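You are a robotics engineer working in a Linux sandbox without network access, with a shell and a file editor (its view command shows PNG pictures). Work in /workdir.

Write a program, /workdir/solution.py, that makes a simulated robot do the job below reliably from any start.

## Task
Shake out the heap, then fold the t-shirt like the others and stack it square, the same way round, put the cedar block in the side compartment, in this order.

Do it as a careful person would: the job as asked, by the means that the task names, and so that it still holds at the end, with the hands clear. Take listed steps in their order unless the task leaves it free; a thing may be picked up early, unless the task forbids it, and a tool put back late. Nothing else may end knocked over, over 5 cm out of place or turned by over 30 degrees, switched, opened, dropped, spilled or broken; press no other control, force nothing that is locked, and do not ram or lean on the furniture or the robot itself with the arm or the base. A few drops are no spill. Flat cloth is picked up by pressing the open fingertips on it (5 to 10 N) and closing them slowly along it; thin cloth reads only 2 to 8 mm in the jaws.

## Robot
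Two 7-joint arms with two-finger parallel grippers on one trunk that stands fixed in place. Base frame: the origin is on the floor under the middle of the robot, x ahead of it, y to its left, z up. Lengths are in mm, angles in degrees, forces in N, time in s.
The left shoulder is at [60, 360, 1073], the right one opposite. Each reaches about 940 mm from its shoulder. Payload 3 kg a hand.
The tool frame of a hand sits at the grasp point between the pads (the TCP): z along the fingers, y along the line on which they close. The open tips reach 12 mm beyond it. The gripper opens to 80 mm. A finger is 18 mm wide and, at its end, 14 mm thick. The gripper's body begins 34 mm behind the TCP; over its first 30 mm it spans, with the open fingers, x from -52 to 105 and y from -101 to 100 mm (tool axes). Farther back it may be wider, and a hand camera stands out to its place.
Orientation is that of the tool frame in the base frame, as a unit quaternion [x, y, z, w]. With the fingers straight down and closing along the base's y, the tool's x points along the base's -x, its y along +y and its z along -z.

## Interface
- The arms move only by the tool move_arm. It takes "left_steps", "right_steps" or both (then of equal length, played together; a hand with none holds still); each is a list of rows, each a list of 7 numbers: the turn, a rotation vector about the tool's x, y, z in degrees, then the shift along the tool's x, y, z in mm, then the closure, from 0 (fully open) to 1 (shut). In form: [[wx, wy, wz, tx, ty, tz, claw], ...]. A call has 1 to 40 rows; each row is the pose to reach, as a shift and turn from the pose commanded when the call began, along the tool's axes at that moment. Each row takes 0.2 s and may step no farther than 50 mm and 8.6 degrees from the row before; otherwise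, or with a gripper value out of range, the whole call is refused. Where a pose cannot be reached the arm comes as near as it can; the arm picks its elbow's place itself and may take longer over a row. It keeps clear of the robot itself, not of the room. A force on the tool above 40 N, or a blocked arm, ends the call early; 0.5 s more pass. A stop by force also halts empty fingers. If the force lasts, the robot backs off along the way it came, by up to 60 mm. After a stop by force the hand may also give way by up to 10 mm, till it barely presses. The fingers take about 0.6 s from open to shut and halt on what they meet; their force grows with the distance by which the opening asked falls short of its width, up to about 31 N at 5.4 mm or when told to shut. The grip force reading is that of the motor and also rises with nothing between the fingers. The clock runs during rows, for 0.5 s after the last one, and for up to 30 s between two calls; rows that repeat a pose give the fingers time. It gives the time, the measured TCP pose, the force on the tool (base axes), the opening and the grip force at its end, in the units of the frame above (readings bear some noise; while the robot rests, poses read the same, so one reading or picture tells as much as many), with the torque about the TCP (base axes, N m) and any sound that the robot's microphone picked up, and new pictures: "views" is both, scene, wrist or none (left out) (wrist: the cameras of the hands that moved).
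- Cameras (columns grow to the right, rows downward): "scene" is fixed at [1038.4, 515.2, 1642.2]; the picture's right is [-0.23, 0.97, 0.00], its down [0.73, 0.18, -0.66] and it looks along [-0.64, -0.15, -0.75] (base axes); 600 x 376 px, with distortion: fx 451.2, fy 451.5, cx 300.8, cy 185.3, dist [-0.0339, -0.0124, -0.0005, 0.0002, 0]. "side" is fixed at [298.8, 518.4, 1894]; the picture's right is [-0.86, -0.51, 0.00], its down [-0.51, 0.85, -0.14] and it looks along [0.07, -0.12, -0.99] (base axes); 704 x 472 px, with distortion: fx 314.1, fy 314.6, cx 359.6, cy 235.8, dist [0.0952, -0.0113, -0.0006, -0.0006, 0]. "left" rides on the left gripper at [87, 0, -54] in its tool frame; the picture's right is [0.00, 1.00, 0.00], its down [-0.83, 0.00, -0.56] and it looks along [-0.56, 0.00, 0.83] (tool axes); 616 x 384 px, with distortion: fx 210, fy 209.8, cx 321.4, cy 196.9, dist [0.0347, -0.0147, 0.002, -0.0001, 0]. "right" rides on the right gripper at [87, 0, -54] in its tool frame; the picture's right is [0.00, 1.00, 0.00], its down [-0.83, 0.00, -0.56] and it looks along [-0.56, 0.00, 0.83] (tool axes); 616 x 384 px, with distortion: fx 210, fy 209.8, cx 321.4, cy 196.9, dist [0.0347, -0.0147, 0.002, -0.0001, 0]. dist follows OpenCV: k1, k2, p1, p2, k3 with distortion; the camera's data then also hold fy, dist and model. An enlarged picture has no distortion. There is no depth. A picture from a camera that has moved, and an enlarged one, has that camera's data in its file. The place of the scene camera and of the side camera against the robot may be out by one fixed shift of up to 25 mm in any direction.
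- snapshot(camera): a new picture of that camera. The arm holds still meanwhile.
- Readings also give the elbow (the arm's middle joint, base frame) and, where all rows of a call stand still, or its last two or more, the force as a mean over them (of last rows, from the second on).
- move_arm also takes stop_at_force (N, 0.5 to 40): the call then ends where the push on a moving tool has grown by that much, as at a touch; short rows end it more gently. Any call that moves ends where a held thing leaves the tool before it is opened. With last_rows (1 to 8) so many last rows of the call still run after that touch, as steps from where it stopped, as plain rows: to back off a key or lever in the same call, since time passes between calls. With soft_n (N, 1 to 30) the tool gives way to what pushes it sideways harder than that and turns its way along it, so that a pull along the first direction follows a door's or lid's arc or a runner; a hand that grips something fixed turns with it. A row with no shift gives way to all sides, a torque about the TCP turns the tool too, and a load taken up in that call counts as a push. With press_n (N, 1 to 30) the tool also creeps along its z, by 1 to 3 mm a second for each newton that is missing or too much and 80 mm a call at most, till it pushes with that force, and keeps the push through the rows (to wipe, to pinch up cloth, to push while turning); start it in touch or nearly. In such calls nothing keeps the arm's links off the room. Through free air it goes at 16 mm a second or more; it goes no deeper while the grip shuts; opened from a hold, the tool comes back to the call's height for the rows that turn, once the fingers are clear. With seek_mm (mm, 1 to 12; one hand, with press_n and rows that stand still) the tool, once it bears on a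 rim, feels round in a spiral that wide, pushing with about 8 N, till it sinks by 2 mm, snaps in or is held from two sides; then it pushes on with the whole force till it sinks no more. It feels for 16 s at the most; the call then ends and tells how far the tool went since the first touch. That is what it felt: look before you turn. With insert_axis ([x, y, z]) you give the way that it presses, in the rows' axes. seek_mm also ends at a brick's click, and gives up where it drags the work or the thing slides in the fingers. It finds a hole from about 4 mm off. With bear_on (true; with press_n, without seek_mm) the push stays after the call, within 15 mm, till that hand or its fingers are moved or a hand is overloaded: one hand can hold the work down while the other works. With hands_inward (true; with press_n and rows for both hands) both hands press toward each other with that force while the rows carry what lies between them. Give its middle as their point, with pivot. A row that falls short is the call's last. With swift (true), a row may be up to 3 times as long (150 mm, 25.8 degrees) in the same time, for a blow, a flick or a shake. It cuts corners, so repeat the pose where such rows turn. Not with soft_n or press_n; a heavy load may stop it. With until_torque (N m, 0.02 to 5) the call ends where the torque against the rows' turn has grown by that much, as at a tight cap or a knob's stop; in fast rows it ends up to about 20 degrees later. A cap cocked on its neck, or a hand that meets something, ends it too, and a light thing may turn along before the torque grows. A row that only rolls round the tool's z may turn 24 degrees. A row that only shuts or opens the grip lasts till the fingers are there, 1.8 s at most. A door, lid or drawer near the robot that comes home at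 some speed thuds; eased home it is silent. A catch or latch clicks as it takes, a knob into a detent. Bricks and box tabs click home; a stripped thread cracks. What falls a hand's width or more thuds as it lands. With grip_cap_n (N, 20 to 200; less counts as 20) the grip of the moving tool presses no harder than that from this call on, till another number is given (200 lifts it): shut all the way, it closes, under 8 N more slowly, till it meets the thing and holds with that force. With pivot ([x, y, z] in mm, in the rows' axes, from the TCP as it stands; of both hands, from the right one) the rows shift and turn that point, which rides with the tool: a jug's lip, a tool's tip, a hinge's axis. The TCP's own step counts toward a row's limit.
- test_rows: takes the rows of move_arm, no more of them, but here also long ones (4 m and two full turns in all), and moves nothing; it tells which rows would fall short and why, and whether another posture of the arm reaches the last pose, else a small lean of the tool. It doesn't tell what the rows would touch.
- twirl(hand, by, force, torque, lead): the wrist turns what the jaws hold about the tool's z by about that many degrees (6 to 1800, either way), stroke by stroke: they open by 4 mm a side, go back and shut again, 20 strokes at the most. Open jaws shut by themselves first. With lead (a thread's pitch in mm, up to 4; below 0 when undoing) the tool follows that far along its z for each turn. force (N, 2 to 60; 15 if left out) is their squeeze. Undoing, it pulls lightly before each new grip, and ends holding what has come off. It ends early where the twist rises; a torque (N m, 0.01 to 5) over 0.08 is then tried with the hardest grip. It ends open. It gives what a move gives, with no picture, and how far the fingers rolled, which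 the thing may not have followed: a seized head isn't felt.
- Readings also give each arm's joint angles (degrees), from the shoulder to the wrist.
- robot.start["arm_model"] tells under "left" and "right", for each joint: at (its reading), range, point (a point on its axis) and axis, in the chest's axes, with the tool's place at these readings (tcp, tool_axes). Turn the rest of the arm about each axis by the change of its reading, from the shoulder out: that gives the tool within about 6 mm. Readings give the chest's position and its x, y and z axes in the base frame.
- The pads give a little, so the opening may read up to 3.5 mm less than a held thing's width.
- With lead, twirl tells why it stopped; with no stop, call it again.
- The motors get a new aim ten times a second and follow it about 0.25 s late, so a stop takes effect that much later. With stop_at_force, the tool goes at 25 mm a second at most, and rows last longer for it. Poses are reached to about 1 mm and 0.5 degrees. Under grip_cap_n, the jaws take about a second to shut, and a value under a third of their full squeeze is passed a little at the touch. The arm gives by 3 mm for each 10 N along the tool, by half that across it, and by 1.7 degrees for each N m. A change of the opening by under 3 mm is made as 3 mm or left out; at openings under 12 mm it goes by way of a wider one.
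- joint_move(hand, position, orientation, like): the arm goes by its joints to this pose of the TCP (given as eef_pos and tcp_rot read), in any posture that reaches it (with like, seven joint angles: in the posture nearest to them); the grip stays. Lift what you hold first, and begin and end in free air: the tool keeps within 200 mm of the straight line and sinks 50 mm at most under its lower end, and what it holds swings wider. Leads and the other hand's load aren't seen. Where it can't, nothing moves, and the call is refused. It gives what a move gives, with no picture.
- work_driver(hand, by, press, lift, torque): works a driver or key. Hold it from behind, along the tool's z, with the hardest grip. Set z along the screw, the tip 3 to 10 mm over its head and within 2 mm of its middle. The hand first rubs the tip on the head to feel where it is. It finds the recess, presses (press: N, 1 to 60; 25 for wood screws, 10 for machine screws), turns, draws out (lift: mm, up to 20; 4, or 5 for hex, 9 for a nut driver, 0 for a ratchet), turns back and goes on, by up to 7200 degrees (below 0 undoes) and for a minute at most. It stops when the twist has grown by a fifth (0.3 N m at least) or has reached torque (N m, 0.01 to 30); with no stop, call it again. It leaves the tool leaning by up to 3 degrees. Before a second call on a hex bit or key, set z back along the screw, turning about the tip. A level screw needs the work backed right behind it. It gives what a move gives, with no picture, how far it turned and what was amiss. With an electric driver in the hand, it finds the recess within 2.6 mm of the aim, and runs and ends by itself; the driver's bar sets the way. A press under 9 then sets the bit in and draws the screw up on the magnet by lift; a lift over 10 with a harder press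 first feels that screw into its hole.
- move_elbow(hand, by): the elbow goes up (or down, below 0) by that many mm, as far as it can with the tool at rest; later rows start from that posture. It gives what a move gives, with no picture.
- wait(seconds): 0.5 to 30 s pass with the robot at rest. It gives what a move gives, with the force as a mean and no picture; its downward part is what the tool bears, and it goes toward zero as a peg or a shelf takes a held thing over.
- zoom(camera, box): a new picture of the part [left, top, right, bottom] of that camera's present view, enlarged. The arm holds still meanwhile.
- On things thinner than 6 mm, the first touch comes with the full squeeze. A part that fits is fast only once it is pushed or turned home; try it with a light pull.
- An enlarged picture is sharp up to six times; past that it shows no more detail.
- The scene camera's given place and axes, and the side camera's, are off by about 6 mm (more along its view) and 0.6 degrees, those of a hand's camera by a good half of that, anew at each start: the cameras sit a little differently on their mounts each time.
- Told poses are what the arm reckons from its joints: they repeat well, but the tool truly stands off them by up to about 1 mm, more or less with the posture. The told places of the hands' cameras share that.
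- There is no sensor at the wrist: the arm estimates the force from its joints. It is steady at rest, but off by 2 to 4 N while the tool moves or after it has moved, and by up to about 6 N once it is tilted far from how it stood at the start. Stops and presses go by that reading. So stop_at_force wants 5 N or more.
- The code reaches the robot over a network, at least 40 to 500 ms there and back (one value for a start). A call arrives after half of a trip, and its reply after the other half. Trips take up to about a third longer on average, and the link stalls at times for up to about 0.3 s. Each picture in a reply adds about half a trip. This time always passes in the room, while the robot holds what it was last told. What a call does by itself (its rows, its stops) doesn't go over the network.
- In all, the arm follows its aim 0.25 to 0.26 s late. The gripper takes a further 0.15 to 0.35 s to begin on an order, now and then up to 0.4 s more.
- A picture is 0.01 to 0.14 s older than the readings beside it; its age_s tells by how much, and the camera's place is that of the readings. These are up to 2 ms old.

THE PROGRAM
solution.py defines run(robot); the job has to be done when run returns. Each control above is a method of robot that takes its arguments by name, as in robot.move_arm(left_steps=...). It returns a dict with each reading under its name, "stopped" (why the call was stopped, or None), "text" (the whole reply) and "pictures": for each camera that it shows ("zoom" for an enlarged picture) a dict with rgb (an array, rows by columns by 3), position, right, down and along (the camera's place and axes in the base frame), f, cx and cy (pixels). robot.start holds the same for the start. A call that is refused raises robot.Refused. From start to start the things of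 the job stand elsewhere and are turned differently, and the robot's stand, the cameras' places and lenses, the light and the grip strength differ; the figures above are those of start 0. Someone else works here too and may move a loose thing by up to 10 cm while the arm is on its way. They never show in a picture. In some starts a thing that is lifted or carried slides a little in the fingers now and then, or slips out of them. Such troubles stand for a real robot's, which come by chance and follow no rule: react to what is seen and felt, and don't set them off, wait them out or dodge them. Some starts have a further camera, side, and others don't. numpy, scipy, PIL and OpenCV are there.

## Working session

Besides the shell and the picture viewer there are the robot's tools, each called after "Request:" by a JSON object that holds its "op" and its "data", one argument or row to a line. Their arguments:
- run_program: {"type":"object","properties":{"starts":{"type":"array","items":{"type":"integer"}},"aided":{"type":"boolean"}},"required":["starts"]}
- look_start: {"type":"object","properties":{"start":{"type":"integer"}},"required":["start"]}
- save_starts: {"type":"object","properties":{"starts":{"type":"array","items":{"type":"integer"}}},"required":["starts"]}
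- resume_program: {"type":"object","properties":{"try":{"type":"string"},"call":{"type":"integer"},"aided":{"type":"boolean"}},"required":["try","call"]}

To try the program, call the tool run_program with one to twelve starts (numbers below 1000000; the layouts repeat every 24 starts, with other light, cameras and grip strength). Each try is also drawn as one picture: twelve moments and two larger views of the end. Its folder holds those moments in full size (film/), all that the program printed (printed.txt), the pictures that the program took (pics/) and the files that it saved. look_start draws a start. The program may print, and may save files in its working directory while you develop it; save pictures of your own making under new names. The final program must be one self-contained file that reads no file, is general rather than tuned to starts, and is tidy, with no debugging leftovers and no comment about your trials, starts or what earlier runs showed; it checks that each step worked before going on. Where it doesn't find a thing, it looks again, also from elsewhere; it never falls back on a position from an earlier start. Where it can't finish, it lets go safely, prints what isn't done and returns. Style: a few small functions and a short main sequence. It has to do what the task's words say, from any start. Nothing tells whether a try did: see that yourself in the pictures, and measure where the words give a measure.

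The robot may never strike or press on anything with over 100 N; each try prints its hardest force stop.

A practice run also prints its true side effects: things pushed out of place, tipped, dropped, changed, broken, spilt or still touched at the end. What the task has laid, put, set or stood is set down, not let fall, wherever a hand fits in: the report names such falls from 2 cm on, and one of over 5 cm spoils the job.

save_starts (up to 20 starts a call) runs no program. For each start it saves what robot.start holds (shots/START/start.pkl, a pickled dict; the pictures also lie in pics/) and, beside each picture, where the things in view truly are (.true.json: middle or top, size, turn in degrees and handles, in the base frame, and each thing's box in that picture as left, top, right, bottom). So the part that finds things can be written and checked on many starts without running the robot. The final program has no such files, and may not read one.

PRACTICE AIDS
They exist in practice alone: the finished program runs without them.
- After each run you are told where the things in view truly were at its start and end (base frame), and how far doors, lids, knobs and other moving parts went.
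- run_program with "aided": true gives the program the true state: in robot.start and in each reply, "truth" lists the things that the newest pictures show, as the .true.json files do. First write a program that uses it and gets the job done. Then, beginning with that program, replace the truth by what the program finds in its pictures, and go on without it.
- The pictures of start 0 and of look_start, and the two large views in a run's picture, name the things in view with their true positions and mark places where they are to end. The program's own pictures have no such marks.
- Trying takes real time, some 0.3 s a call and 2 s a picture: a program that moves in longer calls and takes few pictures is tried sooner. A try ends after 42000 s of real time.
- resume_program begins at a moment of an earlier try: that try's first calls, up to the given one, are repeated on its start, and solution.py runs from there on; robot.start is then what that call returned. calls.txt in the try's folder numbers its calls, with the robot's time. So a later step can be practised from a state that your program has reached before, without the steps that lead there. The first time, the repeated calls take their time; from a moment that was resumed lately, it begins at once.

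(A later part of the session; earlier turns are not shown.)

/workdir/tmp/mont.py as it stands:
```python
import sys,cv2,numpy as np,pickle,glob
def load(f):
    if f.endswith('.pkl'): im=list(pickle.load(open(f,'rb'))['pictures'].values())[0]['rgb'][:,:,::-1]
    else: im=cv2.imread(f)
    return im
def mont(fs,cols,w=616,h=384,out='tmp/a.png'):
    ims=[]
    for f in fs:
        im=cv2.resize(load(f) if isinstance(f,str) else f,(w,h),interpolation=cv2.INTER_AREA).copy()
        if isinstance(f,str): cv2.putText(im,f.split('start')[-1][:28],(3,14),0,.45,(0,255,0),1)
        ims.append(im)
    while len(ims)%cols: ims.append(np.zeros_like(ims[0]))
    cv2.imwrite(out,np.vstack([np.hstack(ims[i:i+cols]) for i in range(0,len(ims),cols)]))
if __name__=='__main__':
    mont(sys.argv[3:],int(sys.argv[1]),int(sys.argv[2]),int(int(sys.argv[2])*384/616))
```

View /workdir/tmp/a.png

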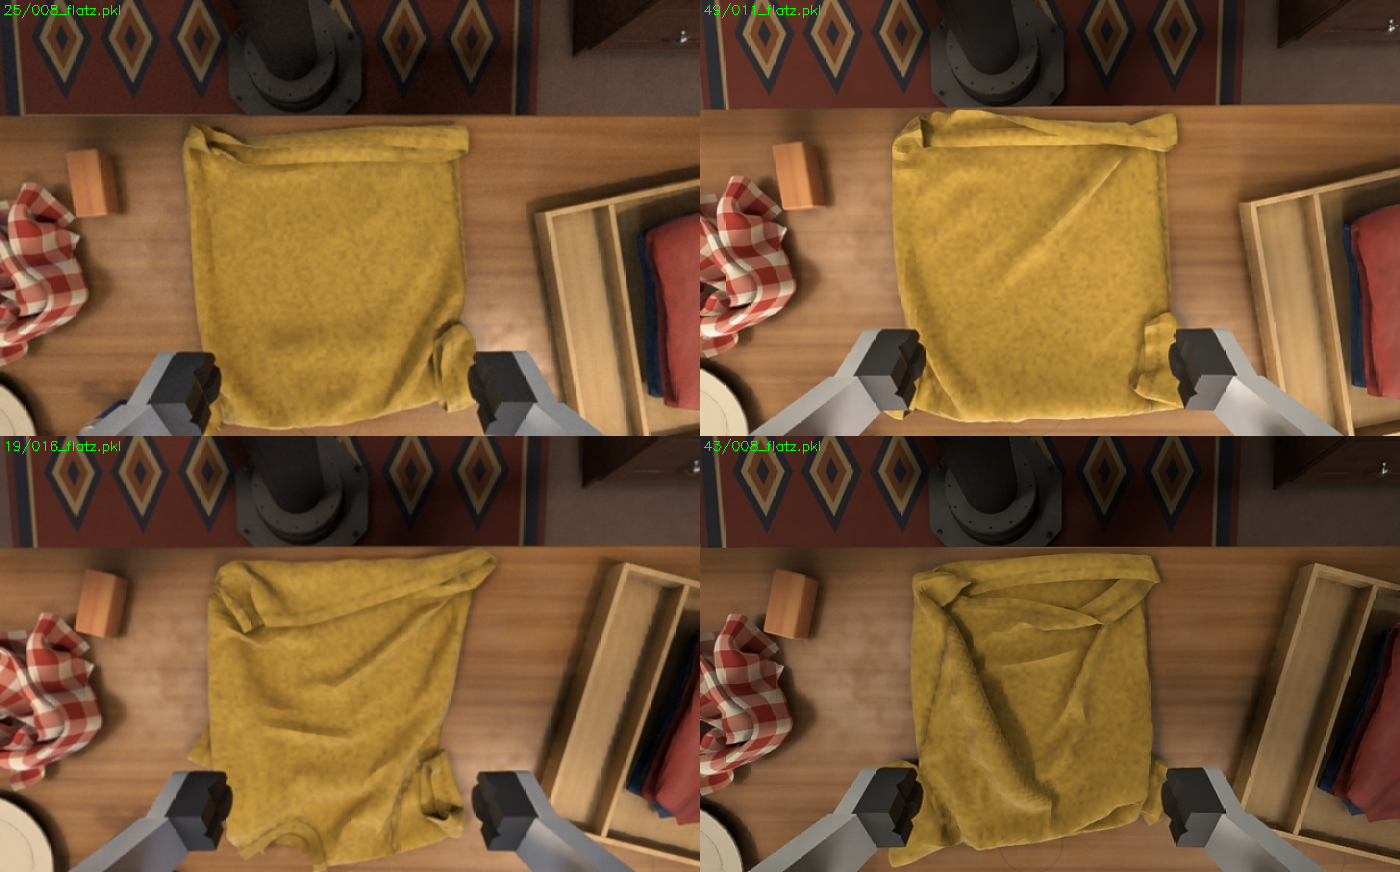

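```bash
cd /workdir; cat > tmp/v1.py <<'EOF'
import sys; sys.path.insert(0,'tmp')
from mont import *
def proj(c,P):
    d=np.array(P,float)-c['position']; z=d@c['along']; x=d@c['right']/z; y=d@c['down']/z
    if 'dist' in c:
        r=x*x+y*y; k=1+c['dist'][0]*r+c['dist'][1]*r*r; x*=k;y*=k
    return np.stack([c['cx']+c['f']*x,c['cy']+c['f']*y],-1)
def ann(f,flip=False,crop=None):
    r=pickle.load(open(f,'rb')); c=list(r['pictures'].values())[0]; im=c['rgb'][:,:,::-1].copy()
    t=[t for t in r.get('truth',[]) if t['name']=='yellow t-shirt']
    if t:
        for p,col in zip(proj(c,t[0]['own_corners']+[t[0]['neck']]),[(0,0,255),(0,0,255),(255,0,0),(255,0,0),(0,255,0)]):
            cv2.circle(im,tuple(int(v) for v in p),3,col,-1)
    if flip: im=im[::-1,::-1].copy()
    if crop: im=im[crop[1]:crop[3],crop[0]:crop[2]].copy()
    return im
if __name__=='__main__':
    fs=[ann(f,True,(170,0,450,384)) for s in (1,6,19) for f in sorted(glob.glob(f'runs/007_start{s}/*hangz.pkl'))]
    mont(fs,6,280,384)
    fs=[ann(glob.glob(f'runs/007_start{s}/*table.pkl')[0]) for s in (25,30,43,49,54,67)]
    mont(fs,3,616,384,'tmp/b.png')
EOF
python3 tmp/v1.py; grep -h 'hang \|^off' runs/007_start{1,6,19}/log.txt | awk 'NR%5==1||NR%5==0' | cut -c1-200; grep -h 'table ' runs/007_start{25,30,43,49,54,67}/log.txt
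```

```text
right hang [[512.0, 130.0, 1386.0], [460.0, 151.0, 1165.0], [593.0, 78.0, 912.0], [531.0, 120.0, 1084.0]] [482.0, 43.0, 987.0] 0.11
off [  54.6   51.4 -243.1]
right hang [[513.0, 178.0, 1393.0], [476.0, 203.0, 1148.0], [570.0, 120.0, 919.0], [503.0, 190.0, 1085.0]] [493.0, 86.0, 995.0] 0.11
off [  37.9   45.2 -258.2]
right hang [[511.0, 130.0, 1402.0], [477.0, 155.0, 1129.0], [555.0, 86.0, 907.0], [464.0, 136.0, 1082.0]] [509.0, 105.0, 984.0] 0.09
off [  50.1   20.  -280.2]
right table [[427.0, 346.0, 828.0], [673.0, 211.0, 812.0], [758.0, 159.0, 781.0], [665.0, 222.0, 790.0]] [680.0, 117.0, 782.0] 0.32
right table [[427.0, 389.0, 813.0], [684.0, 300.0, 792.0], [764.0, 181.0, 781.0], [692.0, 285.0, 792.0]] [697.0, 178.0, 782.0] 0.31
right table [[429.0, 344.0, 826.0], [645.0, 262.0, 793.0], [783.0, 84.0, 781.0], [679.0, 227.0, 793.0]] [687.0, 122.0, 789.0] 0.3
right table [[460.0, 402.0, 805.0], [695.0, 230.0, 791.0], [500.0, -30.0, 781.0], [682.0, 249.0, 781.0]] [592.0, 21.0, 782.0] 0.42
right table [[459.0, 450.0, 801.0], [674.0, 291.0, 805.0], [455.0, 23.0, 783.0], [694.0, 343.0, 781.0]] [650.0, 103.0, 782.0] 0.46
right table [[460.0, 398.0, 798.0], [668.0, 239.0, 800.0], [437.0, -33.0, 795.0], [674.0, 285.0, 781.0]] [647.0, 39.0, 782.0] 0.45
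```

View /workdir/tmp/a.png

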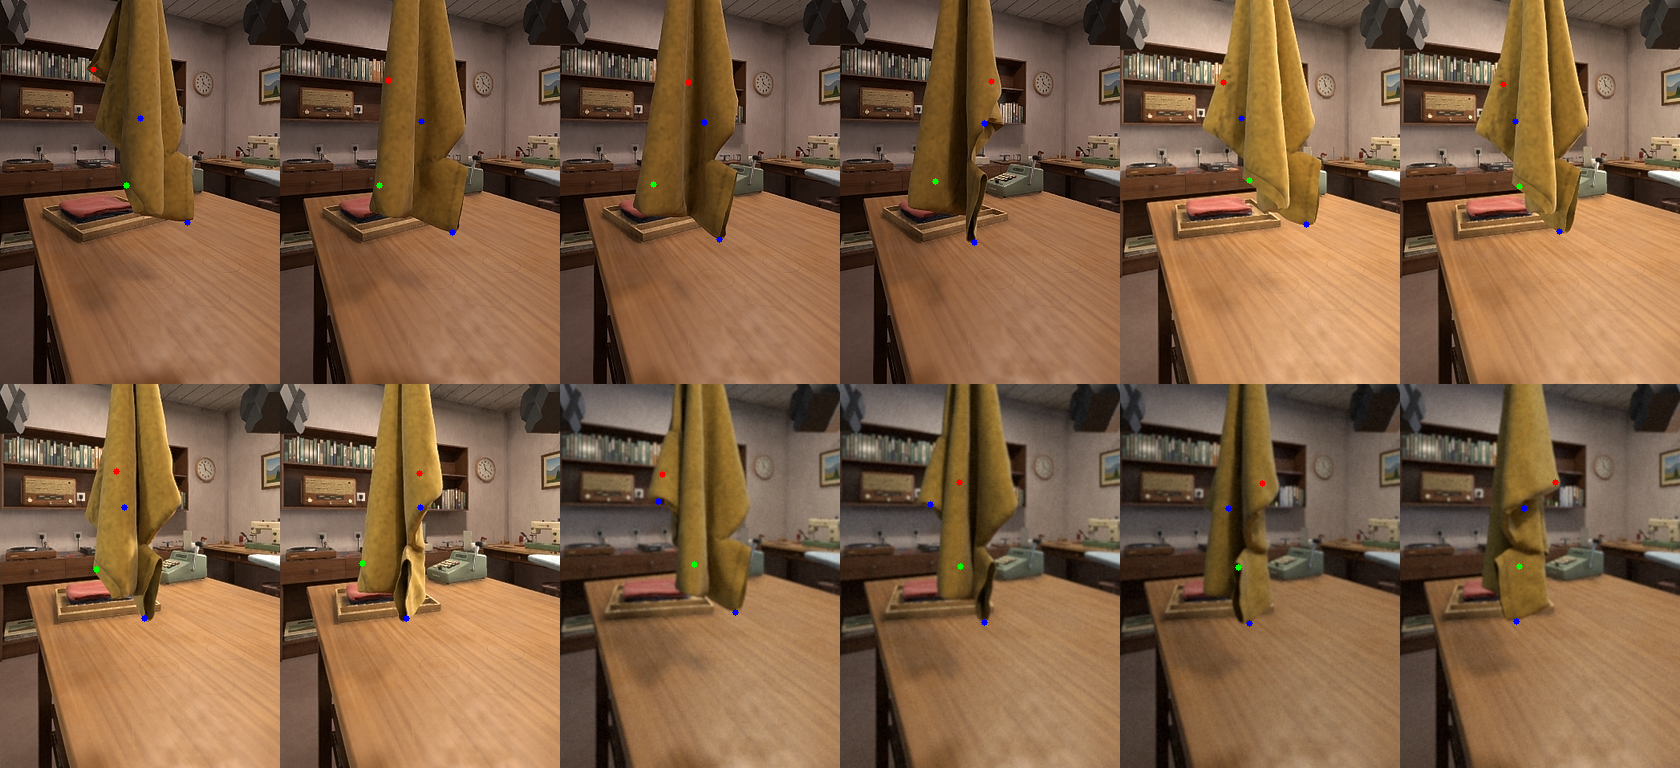

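View /workdir/tmp/b.png

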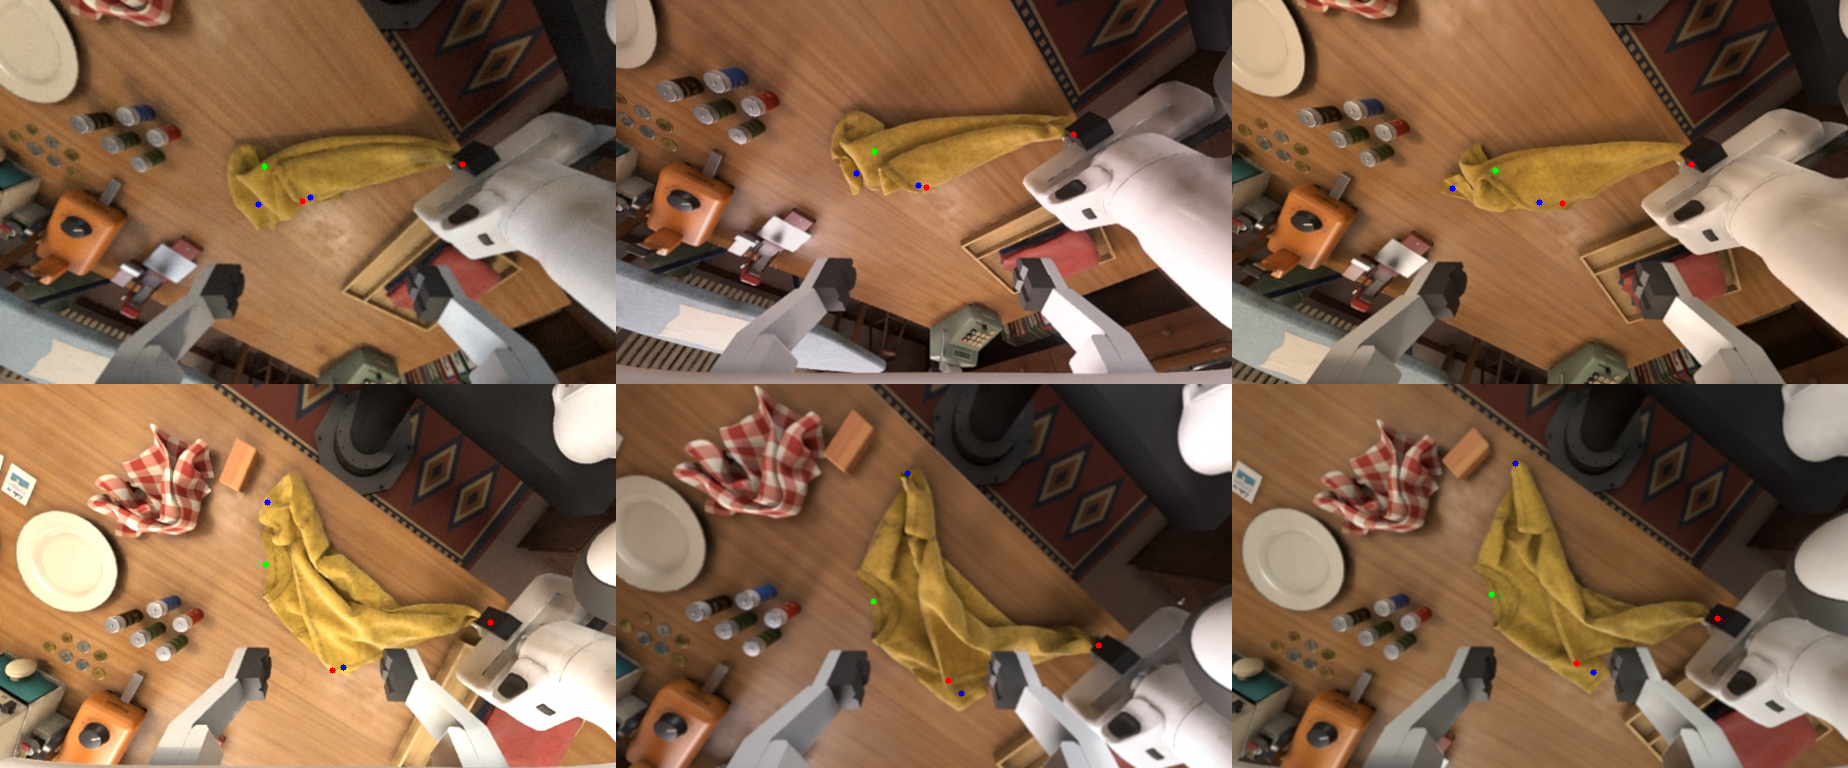

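```bash
cd /workdir; for s in 25 49 43 67 19; do echo == $s; grep -i 'pinch\|grasp2\|STOP\|short\|stretch\|^w \|shaken\|^side' runs/007_start$s/log.txt | cut -c1-190 | tail -7; done; cat runs/007_start49/calls.txt | tr '\n' ';'; python3 tmp/mont.py 4 450 runs/007_start30/film/0[5-8]* runs/007_start49/film/0[6-9]* runs/007_start91/film/0[0-3]*
```

```text
== 25
pinch t 37.6 left: [427.2, 330.7, 831.0] F[0.9, 0.0, -1.2] o2.5 g34.3 right: [662.5, 207.8, 805.4] F[-2.3, 2.0, 5.7] o3.3 g34.3
side  [[600.0, 294.0, 1246.0], [597.0, 84.0, 1256.0], [656.0, 1.0, 926.0], [640.0, 244.0, 924.0]] [612.0, 143.0, 850.0] 0.15
stretch t 43.0 left: [599.7, 314.6, 1249.5] F[0.7, -2.6, -1.4] o2.5 g33.8 right: [599.9, 45.6, 1249.8] F[0.3, 3.6, 1.8] o3.3 g33.5
w 131.5001208177896
shaken t 45.7 left: [599.6, 311.8, 1250.7] F[-0.1, -0.1, -1.4] o2.5 g33.7 right: [600.2, 48.3, 1250.3] F[1.3, 0.3, 0.6] o3.3 g34.6
side  [[599.0, 326.0, 1248.0], [599.0, 54.0, 1257.0], [645.0, 5.0, 919.0], [615.0, 279.0, 921.0]] [594.0, 158.0, 854.0] 0.13
side  [[445.0, 308.0, 784.0], [421.0, 24.0, 807.0], [755.0, 12.0, 791.0], [737.0, 304.0, 792.0]] [675.0, 167.0, 782.0] 0.68
== 49
pinch t 48.2 left: [460.5, 385.9, 811.0] F[1.2, 2.5, -0.7] o2.8 g36.3 right: [680.2, 230.0, 800.6] F[-0.9, -0.4, 5.4] o3.1 g22.7
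side  [[599.0, 297.0, 1244.0], [602.0, 83.0, 1237.0], [618.0, 20.0, 911.0], [640.0, 258.0, 936.0]] [604.0, 166.0, 845.0] 0.14
stretch t 56.3 left: [600.2, 314.7, 1249.8] F[-0.7, -0.2, -0.3] o2.8 g35.7 right: [600.1, 45.6, 1248.7] F[1.5, 1.3, -0.2] o3.1 g22.1
w 131.55113340288145
shaken t 59.1 left: [599.4, 312.3, 1250.5] F[-0.4, 0.5, -0.2] o2.8 g35.9 right: [599.7, 48.3, 1251.1] F[0.7, 0.4, -1.3] o3.1 g22.2
side  [[599.0, 328.0, 1244.0], [601.0, 51.0, 1237.0], [625.0, 12.0, 907.0], [642.0, 289.0, 933.0]] [599.0, 176.0, 851.0] 0.13
side  [[446.0, 318.0, 782.0], [422.0, 42.0, 794.0], [752.0, -1.0, 791.0], [725.0, 281.0, 804.0]] [738.0, 171.0, 787.0] 0.72
== 43
short left 14.2 [ 599.9  300.8 1249.7] [ 600.  315. 1250.]
short right 13.8 [ 600.8   58.8 1250.1] [ 600.   45. 1250.]
stretch t 55.8 left: [599.9, 300.8, 1249.7] F[0.7, -1.6, -0.4] o2.6 g30.7 right: [600.8, 58.8, 1250.1] F[-2.1, 2.4, -0.3] o3.9 g8.8
w 118.00100206196642
shaken t 59.0 left: [600.0, 298.1, 1250.5] F[0.5, -0.6, -1.2] o2.6 g30.7 right: [600.0, 61.5, 1249.5] F[-0.8, 1.3, 0.5] o3.9 g8.8
side  [[600.0, 311.0, 1246.0], [601.0, 67.0, 1239.0], [576.0, 13.0, 928.0], [598.0, 294.0, 927.0]] [584.0, 120.0, 872.0] 0.16
side  [[444.0, 304.0, 793.0], [442.0, 66.0, 794.0], [729.0, -18.0, 781.0], [705.0, 311.0, 781.0]] [672.0, 114.0, 782.0] 0.62
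== 67
pinch t 57.0 left: [459.1, 385.7, 811.0] F[1.5, -1.5, 1.0] o2.6 g35.1 right: [660.1, 236.3, 798.5] F[0.0, 0.0, 6.3] o6.3 g4.8
side  [[601.0, 293.0, 1237.0], [600.0, 92.0, 1252.0], [561.0, -43.0, 930.0], [629.0, 124.0, 1187.0]] [659.0, 48.0, 1071.0] 0.16
stretch t 63.5 left: [598.8, 314.8, 1249.4] F[0.1, -4.0, 1.9] o2.6 g35.4 right: [599.5, 46.0, 1250.4] F[1.1, 2.7, 0.1] o4.4 g34.8
w 131.40138578154617
shaken t 66.3 left: [599.9, 312.5, 1249.7] F[0.5, -1.5, -0.2] o2.6 g34.6 right: [600.3, 47.5, 1248.9] F[0.8, 1.3, -1.3] o4.4 g34.8
side  [[600.0, 325.0, 1237.0], [601.0, 58.0, 1251.0], [574.0, -51.0, 921.0], [634.0, 94.0, 1188.0]] [657.0, 33.0, 1068.0] 0.16
side  [[380.0, 306.0, 779.0], [384.0, 24.0, 787.0], [684.0, -56.0, 787.0], [497.0, 96.0, 796.0]] [618.0, 58.0, 792.0] 0.4
== 19
grasp2 t 39.8 left: [519.9, 120.2, 1400.3] F[-0.4, -0.1, -0.8] o2.6 g27.2 right: [566.7, 145.2, 1132.7] F[-2.4, 0.7, -0.3] o3.5 g9.6
side  [[600.0, 293.0, 1256.0], [632.0, 104.0, 1198.0], [558.0, 35.0, 971.0], [623.0, 272.0, 919.0]] [644.0, 107.0, 898.0] 0.15
stretch t 44.5 left: [600.2, 314.5, 1249.8] F[0.3, -1.5, 0.9] o2.6 g27.1 right: [599.7, 46.2, 1249.3] F[-0.9, 1.0, -0.2] o3.5 g9.2
w 131.15046589557562
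shaken t 47.2 left: [599.8, 311.3, 1250.3] F[-0.4, -1.5, 0.0] o2.6 g26.9 right: [600.7, 49.2, 1249.7] F[1.4, -0.4, 0.5] o3.4 g9.7
side  [[599.0, 323.0, 1256.0], [626.0, 71.0, 1194.0], [578.0, 6.0, 968.0], [600.0, 297.0, 918.0]] [615.0, 110.0, 895.0] 0.15
side  [[425.0, 333.0, 793.0], [494.0, 70.0, 800.0], [639.0, 1.0, 781.0], [712.0, 288.0, 813.0]] [748.0, 85.0, 786.0] 0.64
1 4.3 s move_arm;2 7.7 s move_arm;3 13.0 s move_arm;4 13.2 s snapshot;5 15.0 s move_arm;6 15.2 s snapshot;7 18.7 s move_arm;8 20.4 s move_arm;9 24.4 s move_arm;10 24.6 s snapshot;11 27.1 s move_arm;12 27.3 s snapshot;13 30.3 s move_arm;14 33.5 s move_arm;15 33.7 s snapshot;16 36.5 s move_arm;17 40.7 s move_arm;18 40.9 s snapshot;19 41.3 s snapshot;20 44.1 s move_arm;21 48.2 s move_arm;22 50.3 s move_arm;23 53.8 s move_arm;24 54.0 s snapshot;25 56.3 s move_arm;26 59.1 s move_arm;27 59.3 s snapshot;28 59.7 s snapshot;29 64.9 s move_arm;30 67.2 s move_arm;31 70.3 s move_arm;32 70.6 s snapshot;33 70.9 s zoom;34 71.2 s snapshot;
```

View /workdir/tmp/a.png

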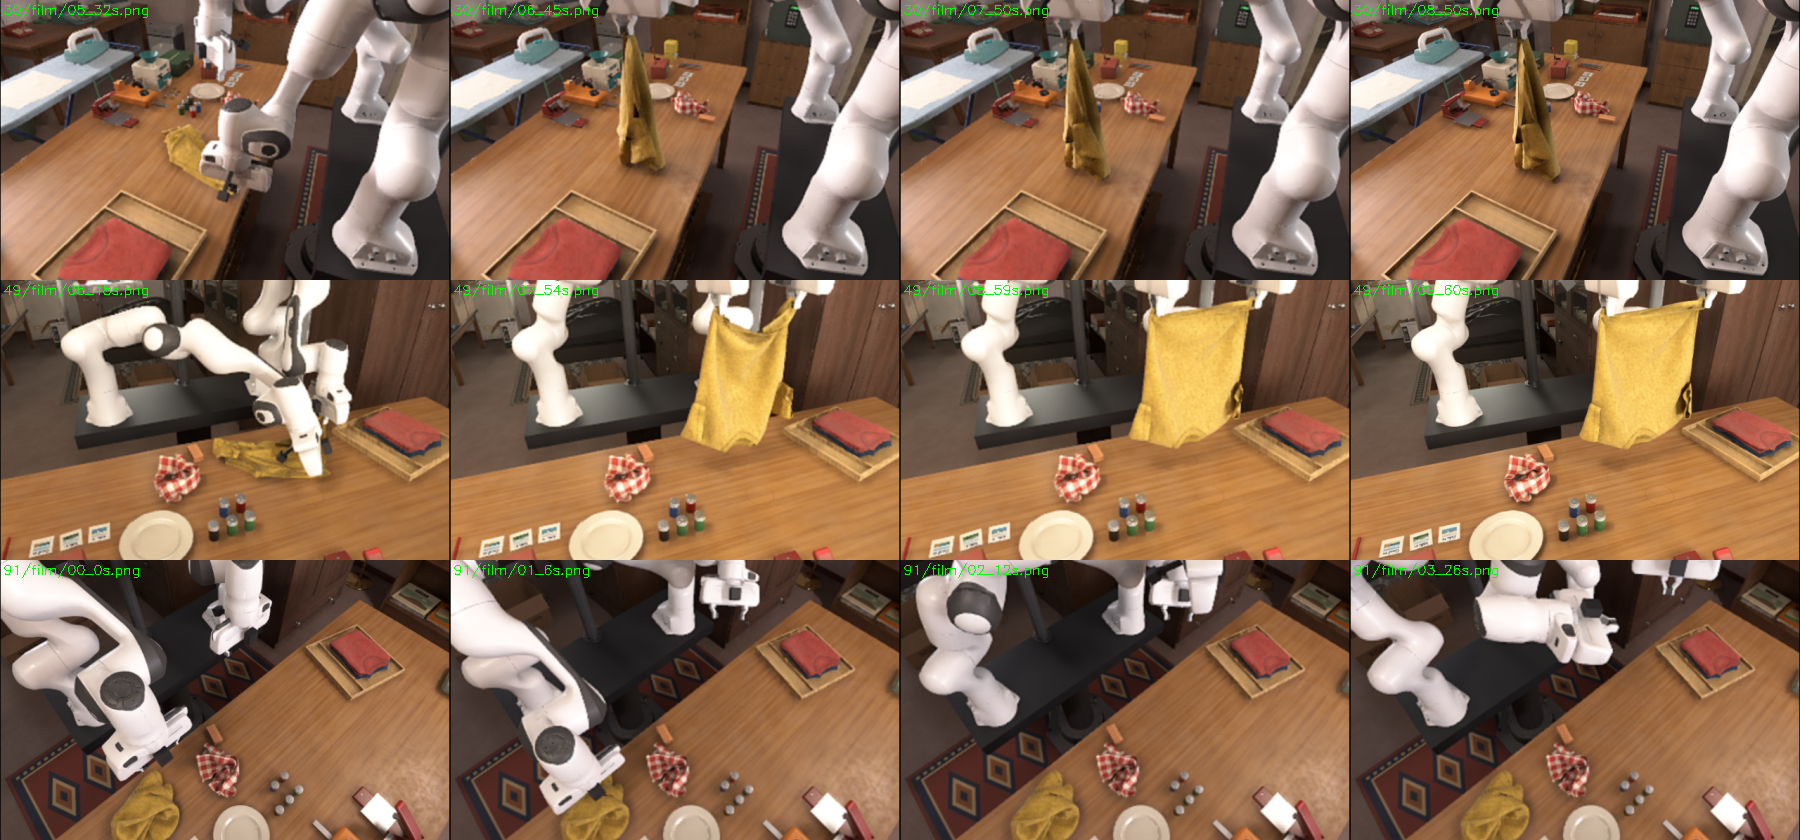

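```bash
cd /workdir; cat > tmp/v2.py <<'EOF'
import sys; sys.path.insert(0,'tmp')
from v1 import *
ims=[]
def crop(f,half):
    r=pickle.load(open(f,'rb')); c=list(r['pictures'].values())[0]; im=c['rgb'][:,:,::-1]
    t=[t for t in r['truth'] if t['name']=='yellow t-shirt'][0]
    x,y=proj(c,[t['neck']])[0]
    return cv2.getRectSubPix(np.ascontiguousarray(im),(half*2,half*2),(float(x),float(y)))
g=lambda s,p: sorted(glob.glob(f'runs/007_start{s}/{p}.pkl'))
ims=[crop(g(19,'*flatz')[0],80),crop(g(78,'*flatz')[0],80),crop(g(54,'*table')[0],50),crop(g(67,'*table')[0],50),crop(g(49,'*table')[0],50),crop(g(49,'*scene')[-1],50),crop(g(25,'*scene')[-1],50),crop(g(43,'*scene')[-1],50)]
ims=[cv2.resize(i,(400,400),interpolation=cv2.INTER_CUBIC) for i in ims]
mont(ims,4,400,400)
EOF
python3 tmp/v2.py
```

```text
(no output)
```

View /workdir/tmp/a.png

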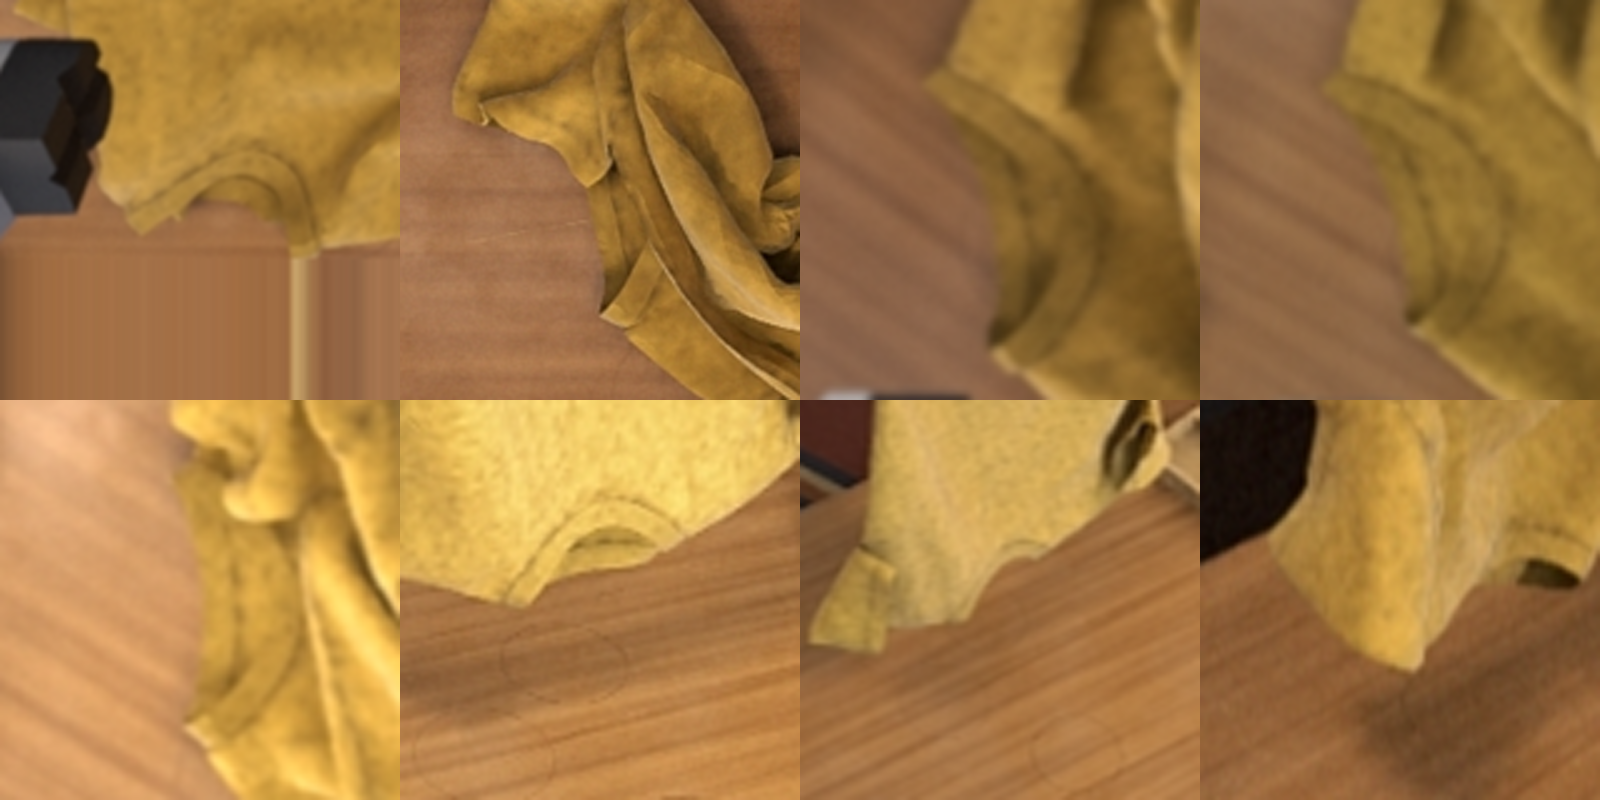

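```bash
cd /workdir; ls; ls dev runs tmp; cat dev/lib0.py; cat dev/e3.py; cat dev/kin.py
```

```text
dev
pics
runs
shots
solution.py
start0
tmp
dev:
e1.py
e2.py
e3.py
kin.py
lib0.py

runs:
004_start1
005_start1
006_start1
006_start14
006_start19
006_start6
007_start1
007_start19
007_start25
007_start30
007_start43
007_start49
007_start54
007_start6
007_start67
007_start73
007_start78
007_start91

tmp:
a.png
b.png
k1.py
mont.py
scene0.png
scene1.png
side0.png
side1.png
v1.py
v2.py
import numpy as np, cv2, pickle, time, os
from scipy.spatial.transform import Rotation as Rot, Slerp
np.set_printoptions(precision=1, suppress=True, linewidth=160)
UP=np.array([0,0,1.])
def unit(v):
    v=np.asarray(v,float); return v/np.linalg.norm(v)
def frame(z,x):
    z=unit(z); x=unit(np.asarray(x,float)-z*np.dot(x,z)); return np.column_stack([x,np.cross(z,x),z])
def down(yaw=0,tilt=0):
    return (Rot.from_euler('z',yaw,degrees=True)*Rot.from_euler('y',-tilt,degrees=True)).as_matrix()@np.diag([-1.,1,-1])
class Bot:
    def __init__(s,robot):
        s.r=robot; s.last=robot.start; s.claw={h:(0. if s.last[h+'_opening']>60 else 1.) for h in('left','right')}; s.n=0
    def pos(s,h): return np.array(s.last[h+'_eef_pos'],float)
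    def rot(s,h): return Rot.from_quat(s.last[h+'_tcp_rot']).as_matrix()
    def rows(s,h,poses):
        p0,R0=s.pos(h),s.rot(h)
        return [[*Rot.from_matrix(R0.T@R).as_rotvec(degrees=True).tolist(),*(R0.T@(p-p0)).tolist(),float(c)] for p,R,c in poses]
    def play(s,paths,**kw):
        n=len(next(iter(paths.values())))
        for i in range(0,n,40):
            s.last=s.r.move_arm(**{h+'_steps':s.rows(h,P[i:i+40]) for h,P in paths.items()},**kw)
            for h,P in paths.items(): s.claw[h]=P[i:i+40][-1][2]
            if s.last['stopped']: print('STOP',s.last['stopped']); break
        return s.last
    def go(s,step=45,turn=8,hold=0,**a):
        T={h:a.pop(h) for h in('left','right') if h in a}
        T={h:(t if isinstance(t,list) else [t]) for h,t in T.items()}
        cur={h:(s.pos(h),s.rot(h),s.claw[h]) for h in T}; paths={h:[] for h in T}
        for k in range(len(next(iter(T.values())))):
            nxt={}
            for h in T:
                t=tuple(T[h][k])+(None,None)
                nxt[h]=tuple(cur[h][j] if t[j] is None else (np.asarray(t[j],float)) for j in range(3))
            n=max(1,*[int(np.ceil(max(np.linalg.norm(nxt[h][0]-cur[h][0])/step,np.degrees(Rot.from_matrix(cur[h][1].T@nxt[h][1]).magnitude())/turn))) for h in T])
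            for h in T:
                w=Rot.from_matrix(cur[h][1].T@nxt[h][1]).as_rotvec()
                for u in np.arange(1,n+1)/n:
                    paths[h].append((cur[h][0]+(nxt[h][0]-cur[h][0])*u,cur[h][1]@Rot.from_rotvec(w*u).as_matrix(),float(nxt[h][2])))
            cur=nxt
        for h in T: paths[h]+= [paths[h][-1]]*hold
        s.play(paths,**a)
        for h in T:
            e=np.linalg.norm(s.pos(h)-cur[h][0])
            if e>5: print('short',h,round(e,1),s.pos(h),cur[h][0])
        return s.last
    def save(s,name,r):
        pickle.dump(r,open(f'{s.n:03d}_{name}.pkl','wb')); s.n+=1
        return r
    def snap(s,cam,name=''):
        return s.save(name or cam,s.r.snapshot(camera=cam))
    def zoom(s,cam,box,name=''):
        return s.save(name or cam+'z',s.r.zoom(camera=cam,box=[int(v) for v in box]))
    def info(s,tag=''):
        L=s.last
        print(tag,'t',L['time'],*[f"{h}: {L[h+'_eef_pos']} F{L[h+'_ft_force']} o{L[h+'_opening']} g{L[h+'_grip_force']}" for h in('left','right')])
def thing(r,name):
    T=r['truth']; T=T['things'] if isinstance(T,dict) else T
    return next((t for t in T if t['name']==name),None)
SG={'left':1,'right':-1}
SH={h:np.array([60,360*SG[h],1073.]) for h in SG}
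def other(h): return 'left' if h=='right' else 'right'
def span(h,p,R):
    z=R[:,2]; w=p-207*z-SH[h]; a=w@z; return np.hypot(a,np.linalg.norm(w-a*z)-88)
def lean(h,p,R,lim=695):
    p=np.asarray(p,float); ax=unit(np.cross(p-SH[h],UP))
    for a in range(0,91,2):
        Q=Rot.from_rotvec(ax*np.radians(a)).as_matrix()@R
        if span(h,p,Q)<lim: break
    return Q
LOG=open('log.txt','a')
def print(*a):
    LOG.write(' '.join(str(x) for x in a)+'\n'); LOG.flush()
START=int(os.getcwd().split('start')[-1].split('_')[0]) if 'start' in os.getcwd() else -1
def shirt(b,cam,tag=''):
    r=b.snap(cam,cam+tag); t=thing(r,'yellow t-shirt')
    if t is None: print('not seen',cam); return shirt(b,'side') if cam!='side' else None
    print(cam,tag,t['own_corners'],t['neck'],t['lies_open']); return np.array(t['own_corners']+[t['neck']])
def P(h,p,R,c=None): return (p,lean(h,p,R),c)
def pinch(b,h,p,R,claw=0.4):
    b.go(**{h:[P(h,[p[0],p[1],850],R,claw),P(h,[p[0],p[1],800],R,claw)]})
    b.play({h:[(b.pos(h),b.rot(h),c) for c in [claw]*4+list(np.linspace(claw,1,6))+[1]]},press_n=6); b.info('pinch')
def run(robot):
    b=Bot(robot); t0=time.time()
    var={1:'A',25:'B',49:'C',6:'A',30:'B',54:'C',19:'A',43:'B',67:'C',73:'D',78:'D',91:'D'}[START]; print(var)
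    U=50 if START%24==6 else 0
    sh=np.array(thing(robot.start,'yellow t-shirt')['centre'])
    C=np.array([520,120+U,0.])
    O={h:down(-SG[h]*60,80) for h in SG}; V={h:down(-SG[h]*90,0) for h in SG}
    a,h='right','left'
    b.go(right=[([sh[0],sh[1],920],down(0,0)),([sh[0],sh[1],822],)],left=[(C+[-150,300,1050],O['left'])]*2)
    b.go(right=(None,None,1))
    b.go(right=[([sh[0],sh[1],1150],),P(a,C+[0,0,1300],down(45,0))],hold=3); b.info()
    def take(h,idx):
        k=shirt(b,h); i=min(idx,key=lambda i:k[i,2]); d=O[h][:,2]
        b.go(**{h:(k[i]-d*110+[0,0,-10],O[h],0.2)}); p=shirt(b,h)[i]+[0,0,12]
        b.go(**{h:[(p+[0,0,-30],O[h],0.2),(p,O[h],0.2),(p,O[h],1)]}); b.info('grasp'); return i
    def swap(a,h):
        s=np.array([0,SG[h],0])
        b.go(**{h:(C+s*100+[0,0,1270],),a:(C-s*100+[0,0,1270],)})
        b.go(**{h:[(None,),(None,),P(h,C+[0,0,1400],down(-SG[h]*50,20))],a:[(None,None,0),(None,None,0),(C-s*330+[-150,0,1100],down(-SG[a]*65,56))]},hold=3); b.info('swapped')
    if var=='D':
        i=take(h,[2,3]); swap(a,h); a,h=h,a
    i=take(h,[0,1]); swap(a,h); a,h=h,a
    s=np.array([0,SG[h],0])
    if var in 'AD':
        for k,yaw in enumerate((-50,-85,-120,-155)):
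            if k: b.go(**{a:P(a,C+[0,0,1400],down(SG[a]*yaw,0))},hold=2)
            shirt(b,h,'hang'); b.zoom(h,[200,0,440,300],'hangz')
        k=shirt(b,h); off=k[1-i]-b.pos(a); print('off',off)
        p=k[1-i]+[0,0,12]; d=O[h][:,2]
        b.go(**{h:(p-d*110,O[h],0.3)}); p=shirt(b,h)[1-i]+[0,0,12]
        b.go(**{h:[(p,O[h],0.3),(p,O[h],1)]}); b.info('grasp2')
    else:
        if var=='C':
            take(h,[2,3])
            b.go(**{g:P(g,[700,180+U+SG[g]*205,1100],V[g]) for g in SG}); b.info('diag'); shirt(b,'scene')
            b.go(**{g:[P(g,[690,180+U+SG[g]*205,1040],V[g]),P(g,[460,180+U+SG[g]*205,810],V[g])] for g in SG}); b.info('laid')
            b.go(**{h:[(None,None,0.3),(None,None,0.3),(b.pos(h)+[0,0,80],),([560,180+U+SG[h]*60,1080],down(-SG[h]*30,-25))]})
        else:
            b.go(**{a:[P(a,[760,150+U,1230],V[a]),P(a,[430,330+U,830],V[a])]}); b.info('laid')
            b.go(**{h:P(h,[560,150+U,1100],down(45,-15))})
        k=shirt(b,h,'table'); shirt(b,'side')
        p=k[1-i]+unit(k[i]-k[1-i])*12+unit(k[4]-k[1-i])*12
        pinch(b,h,p,down(-SG[h]*60,0))
        b.go(**{g:(b.pos(g)+[0,0,120],) for g in SG})
    b.go(**{g:P(g,[600,180+U+SG[g]*100,1250],V[g]) for g in SG}); b.info('up'); shirt(b,'side')
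    b.go(**{g:P(g,[600,180+U+SG[g]*135,1250],V[g]) for g in SG},step=10,stop_at_force=6); b.info('stretch')
    w=np.linalg.norm(b.pos('left')-b.pos('right'))/2-3; print('w',w)
    b.play({g:[P(g,np.array([600+dx,180+U+SG[g]*w,1250+dz]),V[g],1) for dx,dz in [(0,0)]+[(0,-110),(0,-110),(0,0),(0,0)]*2+[(0,0)]] for g in SG},swift=True); b.info('shaken')
    shirt(b,'side'); shirt(b,'scene')
    b.go(**{g:[P(g,[790,180+U+SG[g]*w,1150],V[g]),P(g,[770,180+U+SG[g]*w,1090],V[g]),P(g,[560,180+U+SG[g]*w,860],V[g]),P(g,[440,180+U+SG[g]*w,805],V[g])] for g in SG},step=35); b.info('laid')
    b.go(**{g:[(None,None,0.6),(None,None,0.6),(b.pos(g)+[-20,SG[g]*30,20],),(b.pos(g)+[-20,SG[g]*30,120],)] for g in SG})
    b.go(left=([570,180+U,1050],down(0,-30),0),right=([450,-250,1050],down(0,0),0))
    shirt(b,'left','flat'); b.zoom('left',[150,30,490,330],'flatz'); shirt(b,'side'); b.info(); print(time.time()-t0)
class Kin:
    def __init__(s,start,h):
        m=start['arm_model'][h]; c=np.array(start['chest position'])
        s.at=np.radians(m['at']); s.rng=np.radians(m['range']); s.pt=np.array(m['point'])+c
        s.ax=np.array([unit(a) for a in m['axis']]); s.tcp=np.array(m['tcp'])+c; s.R=np.array(m['tool_axes']).T
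    def fk(s,q):
        R=np.eye(3); t=np.zeros(3); P=[];A=[]
        for a,p,d in zip(s.ax,s.pt,q-s.at):
            P.append(R@p+t); A.append(R@a)
            Q=cv2.Rodrigues(a*d)[0]; t=t+R@(p-Q@p); R=R@Q
        P=np.array(P);A=np.array(A); x=R@s.tcp+t
        return x,R@s.R,np.vstack([np.cross(A,x-P).T,A.T*200]),P
    def ik(s,p,R,q=None,it=60):
        q=s.at.copy() if q is None else q.copy()
        lo,hi=s.rng[:,0]+.03,s.rng[:,1]-.03
        for i in range(it):
            x,Q,J,_=s.fk(q)
            e=np.r_[p-x,200*cv2.Rodrigues(R@Q.T)[0].ravel()]
            n=np.linalg.norm(e)
            if n<.5: break
            e*=min(1,80/n)
            w=np.ones(7)
            for k in range(2):
                Jw=J*w; dq=Jw.T@np.linalg.solve(Jw@Jw.T+400*np.eye(6),e)*w
                w=np.where((q+dq<lo)|(q+dq>hi),0.02,w)
            q=np.clip(q+dq,lo,hi)
        return q,n
```

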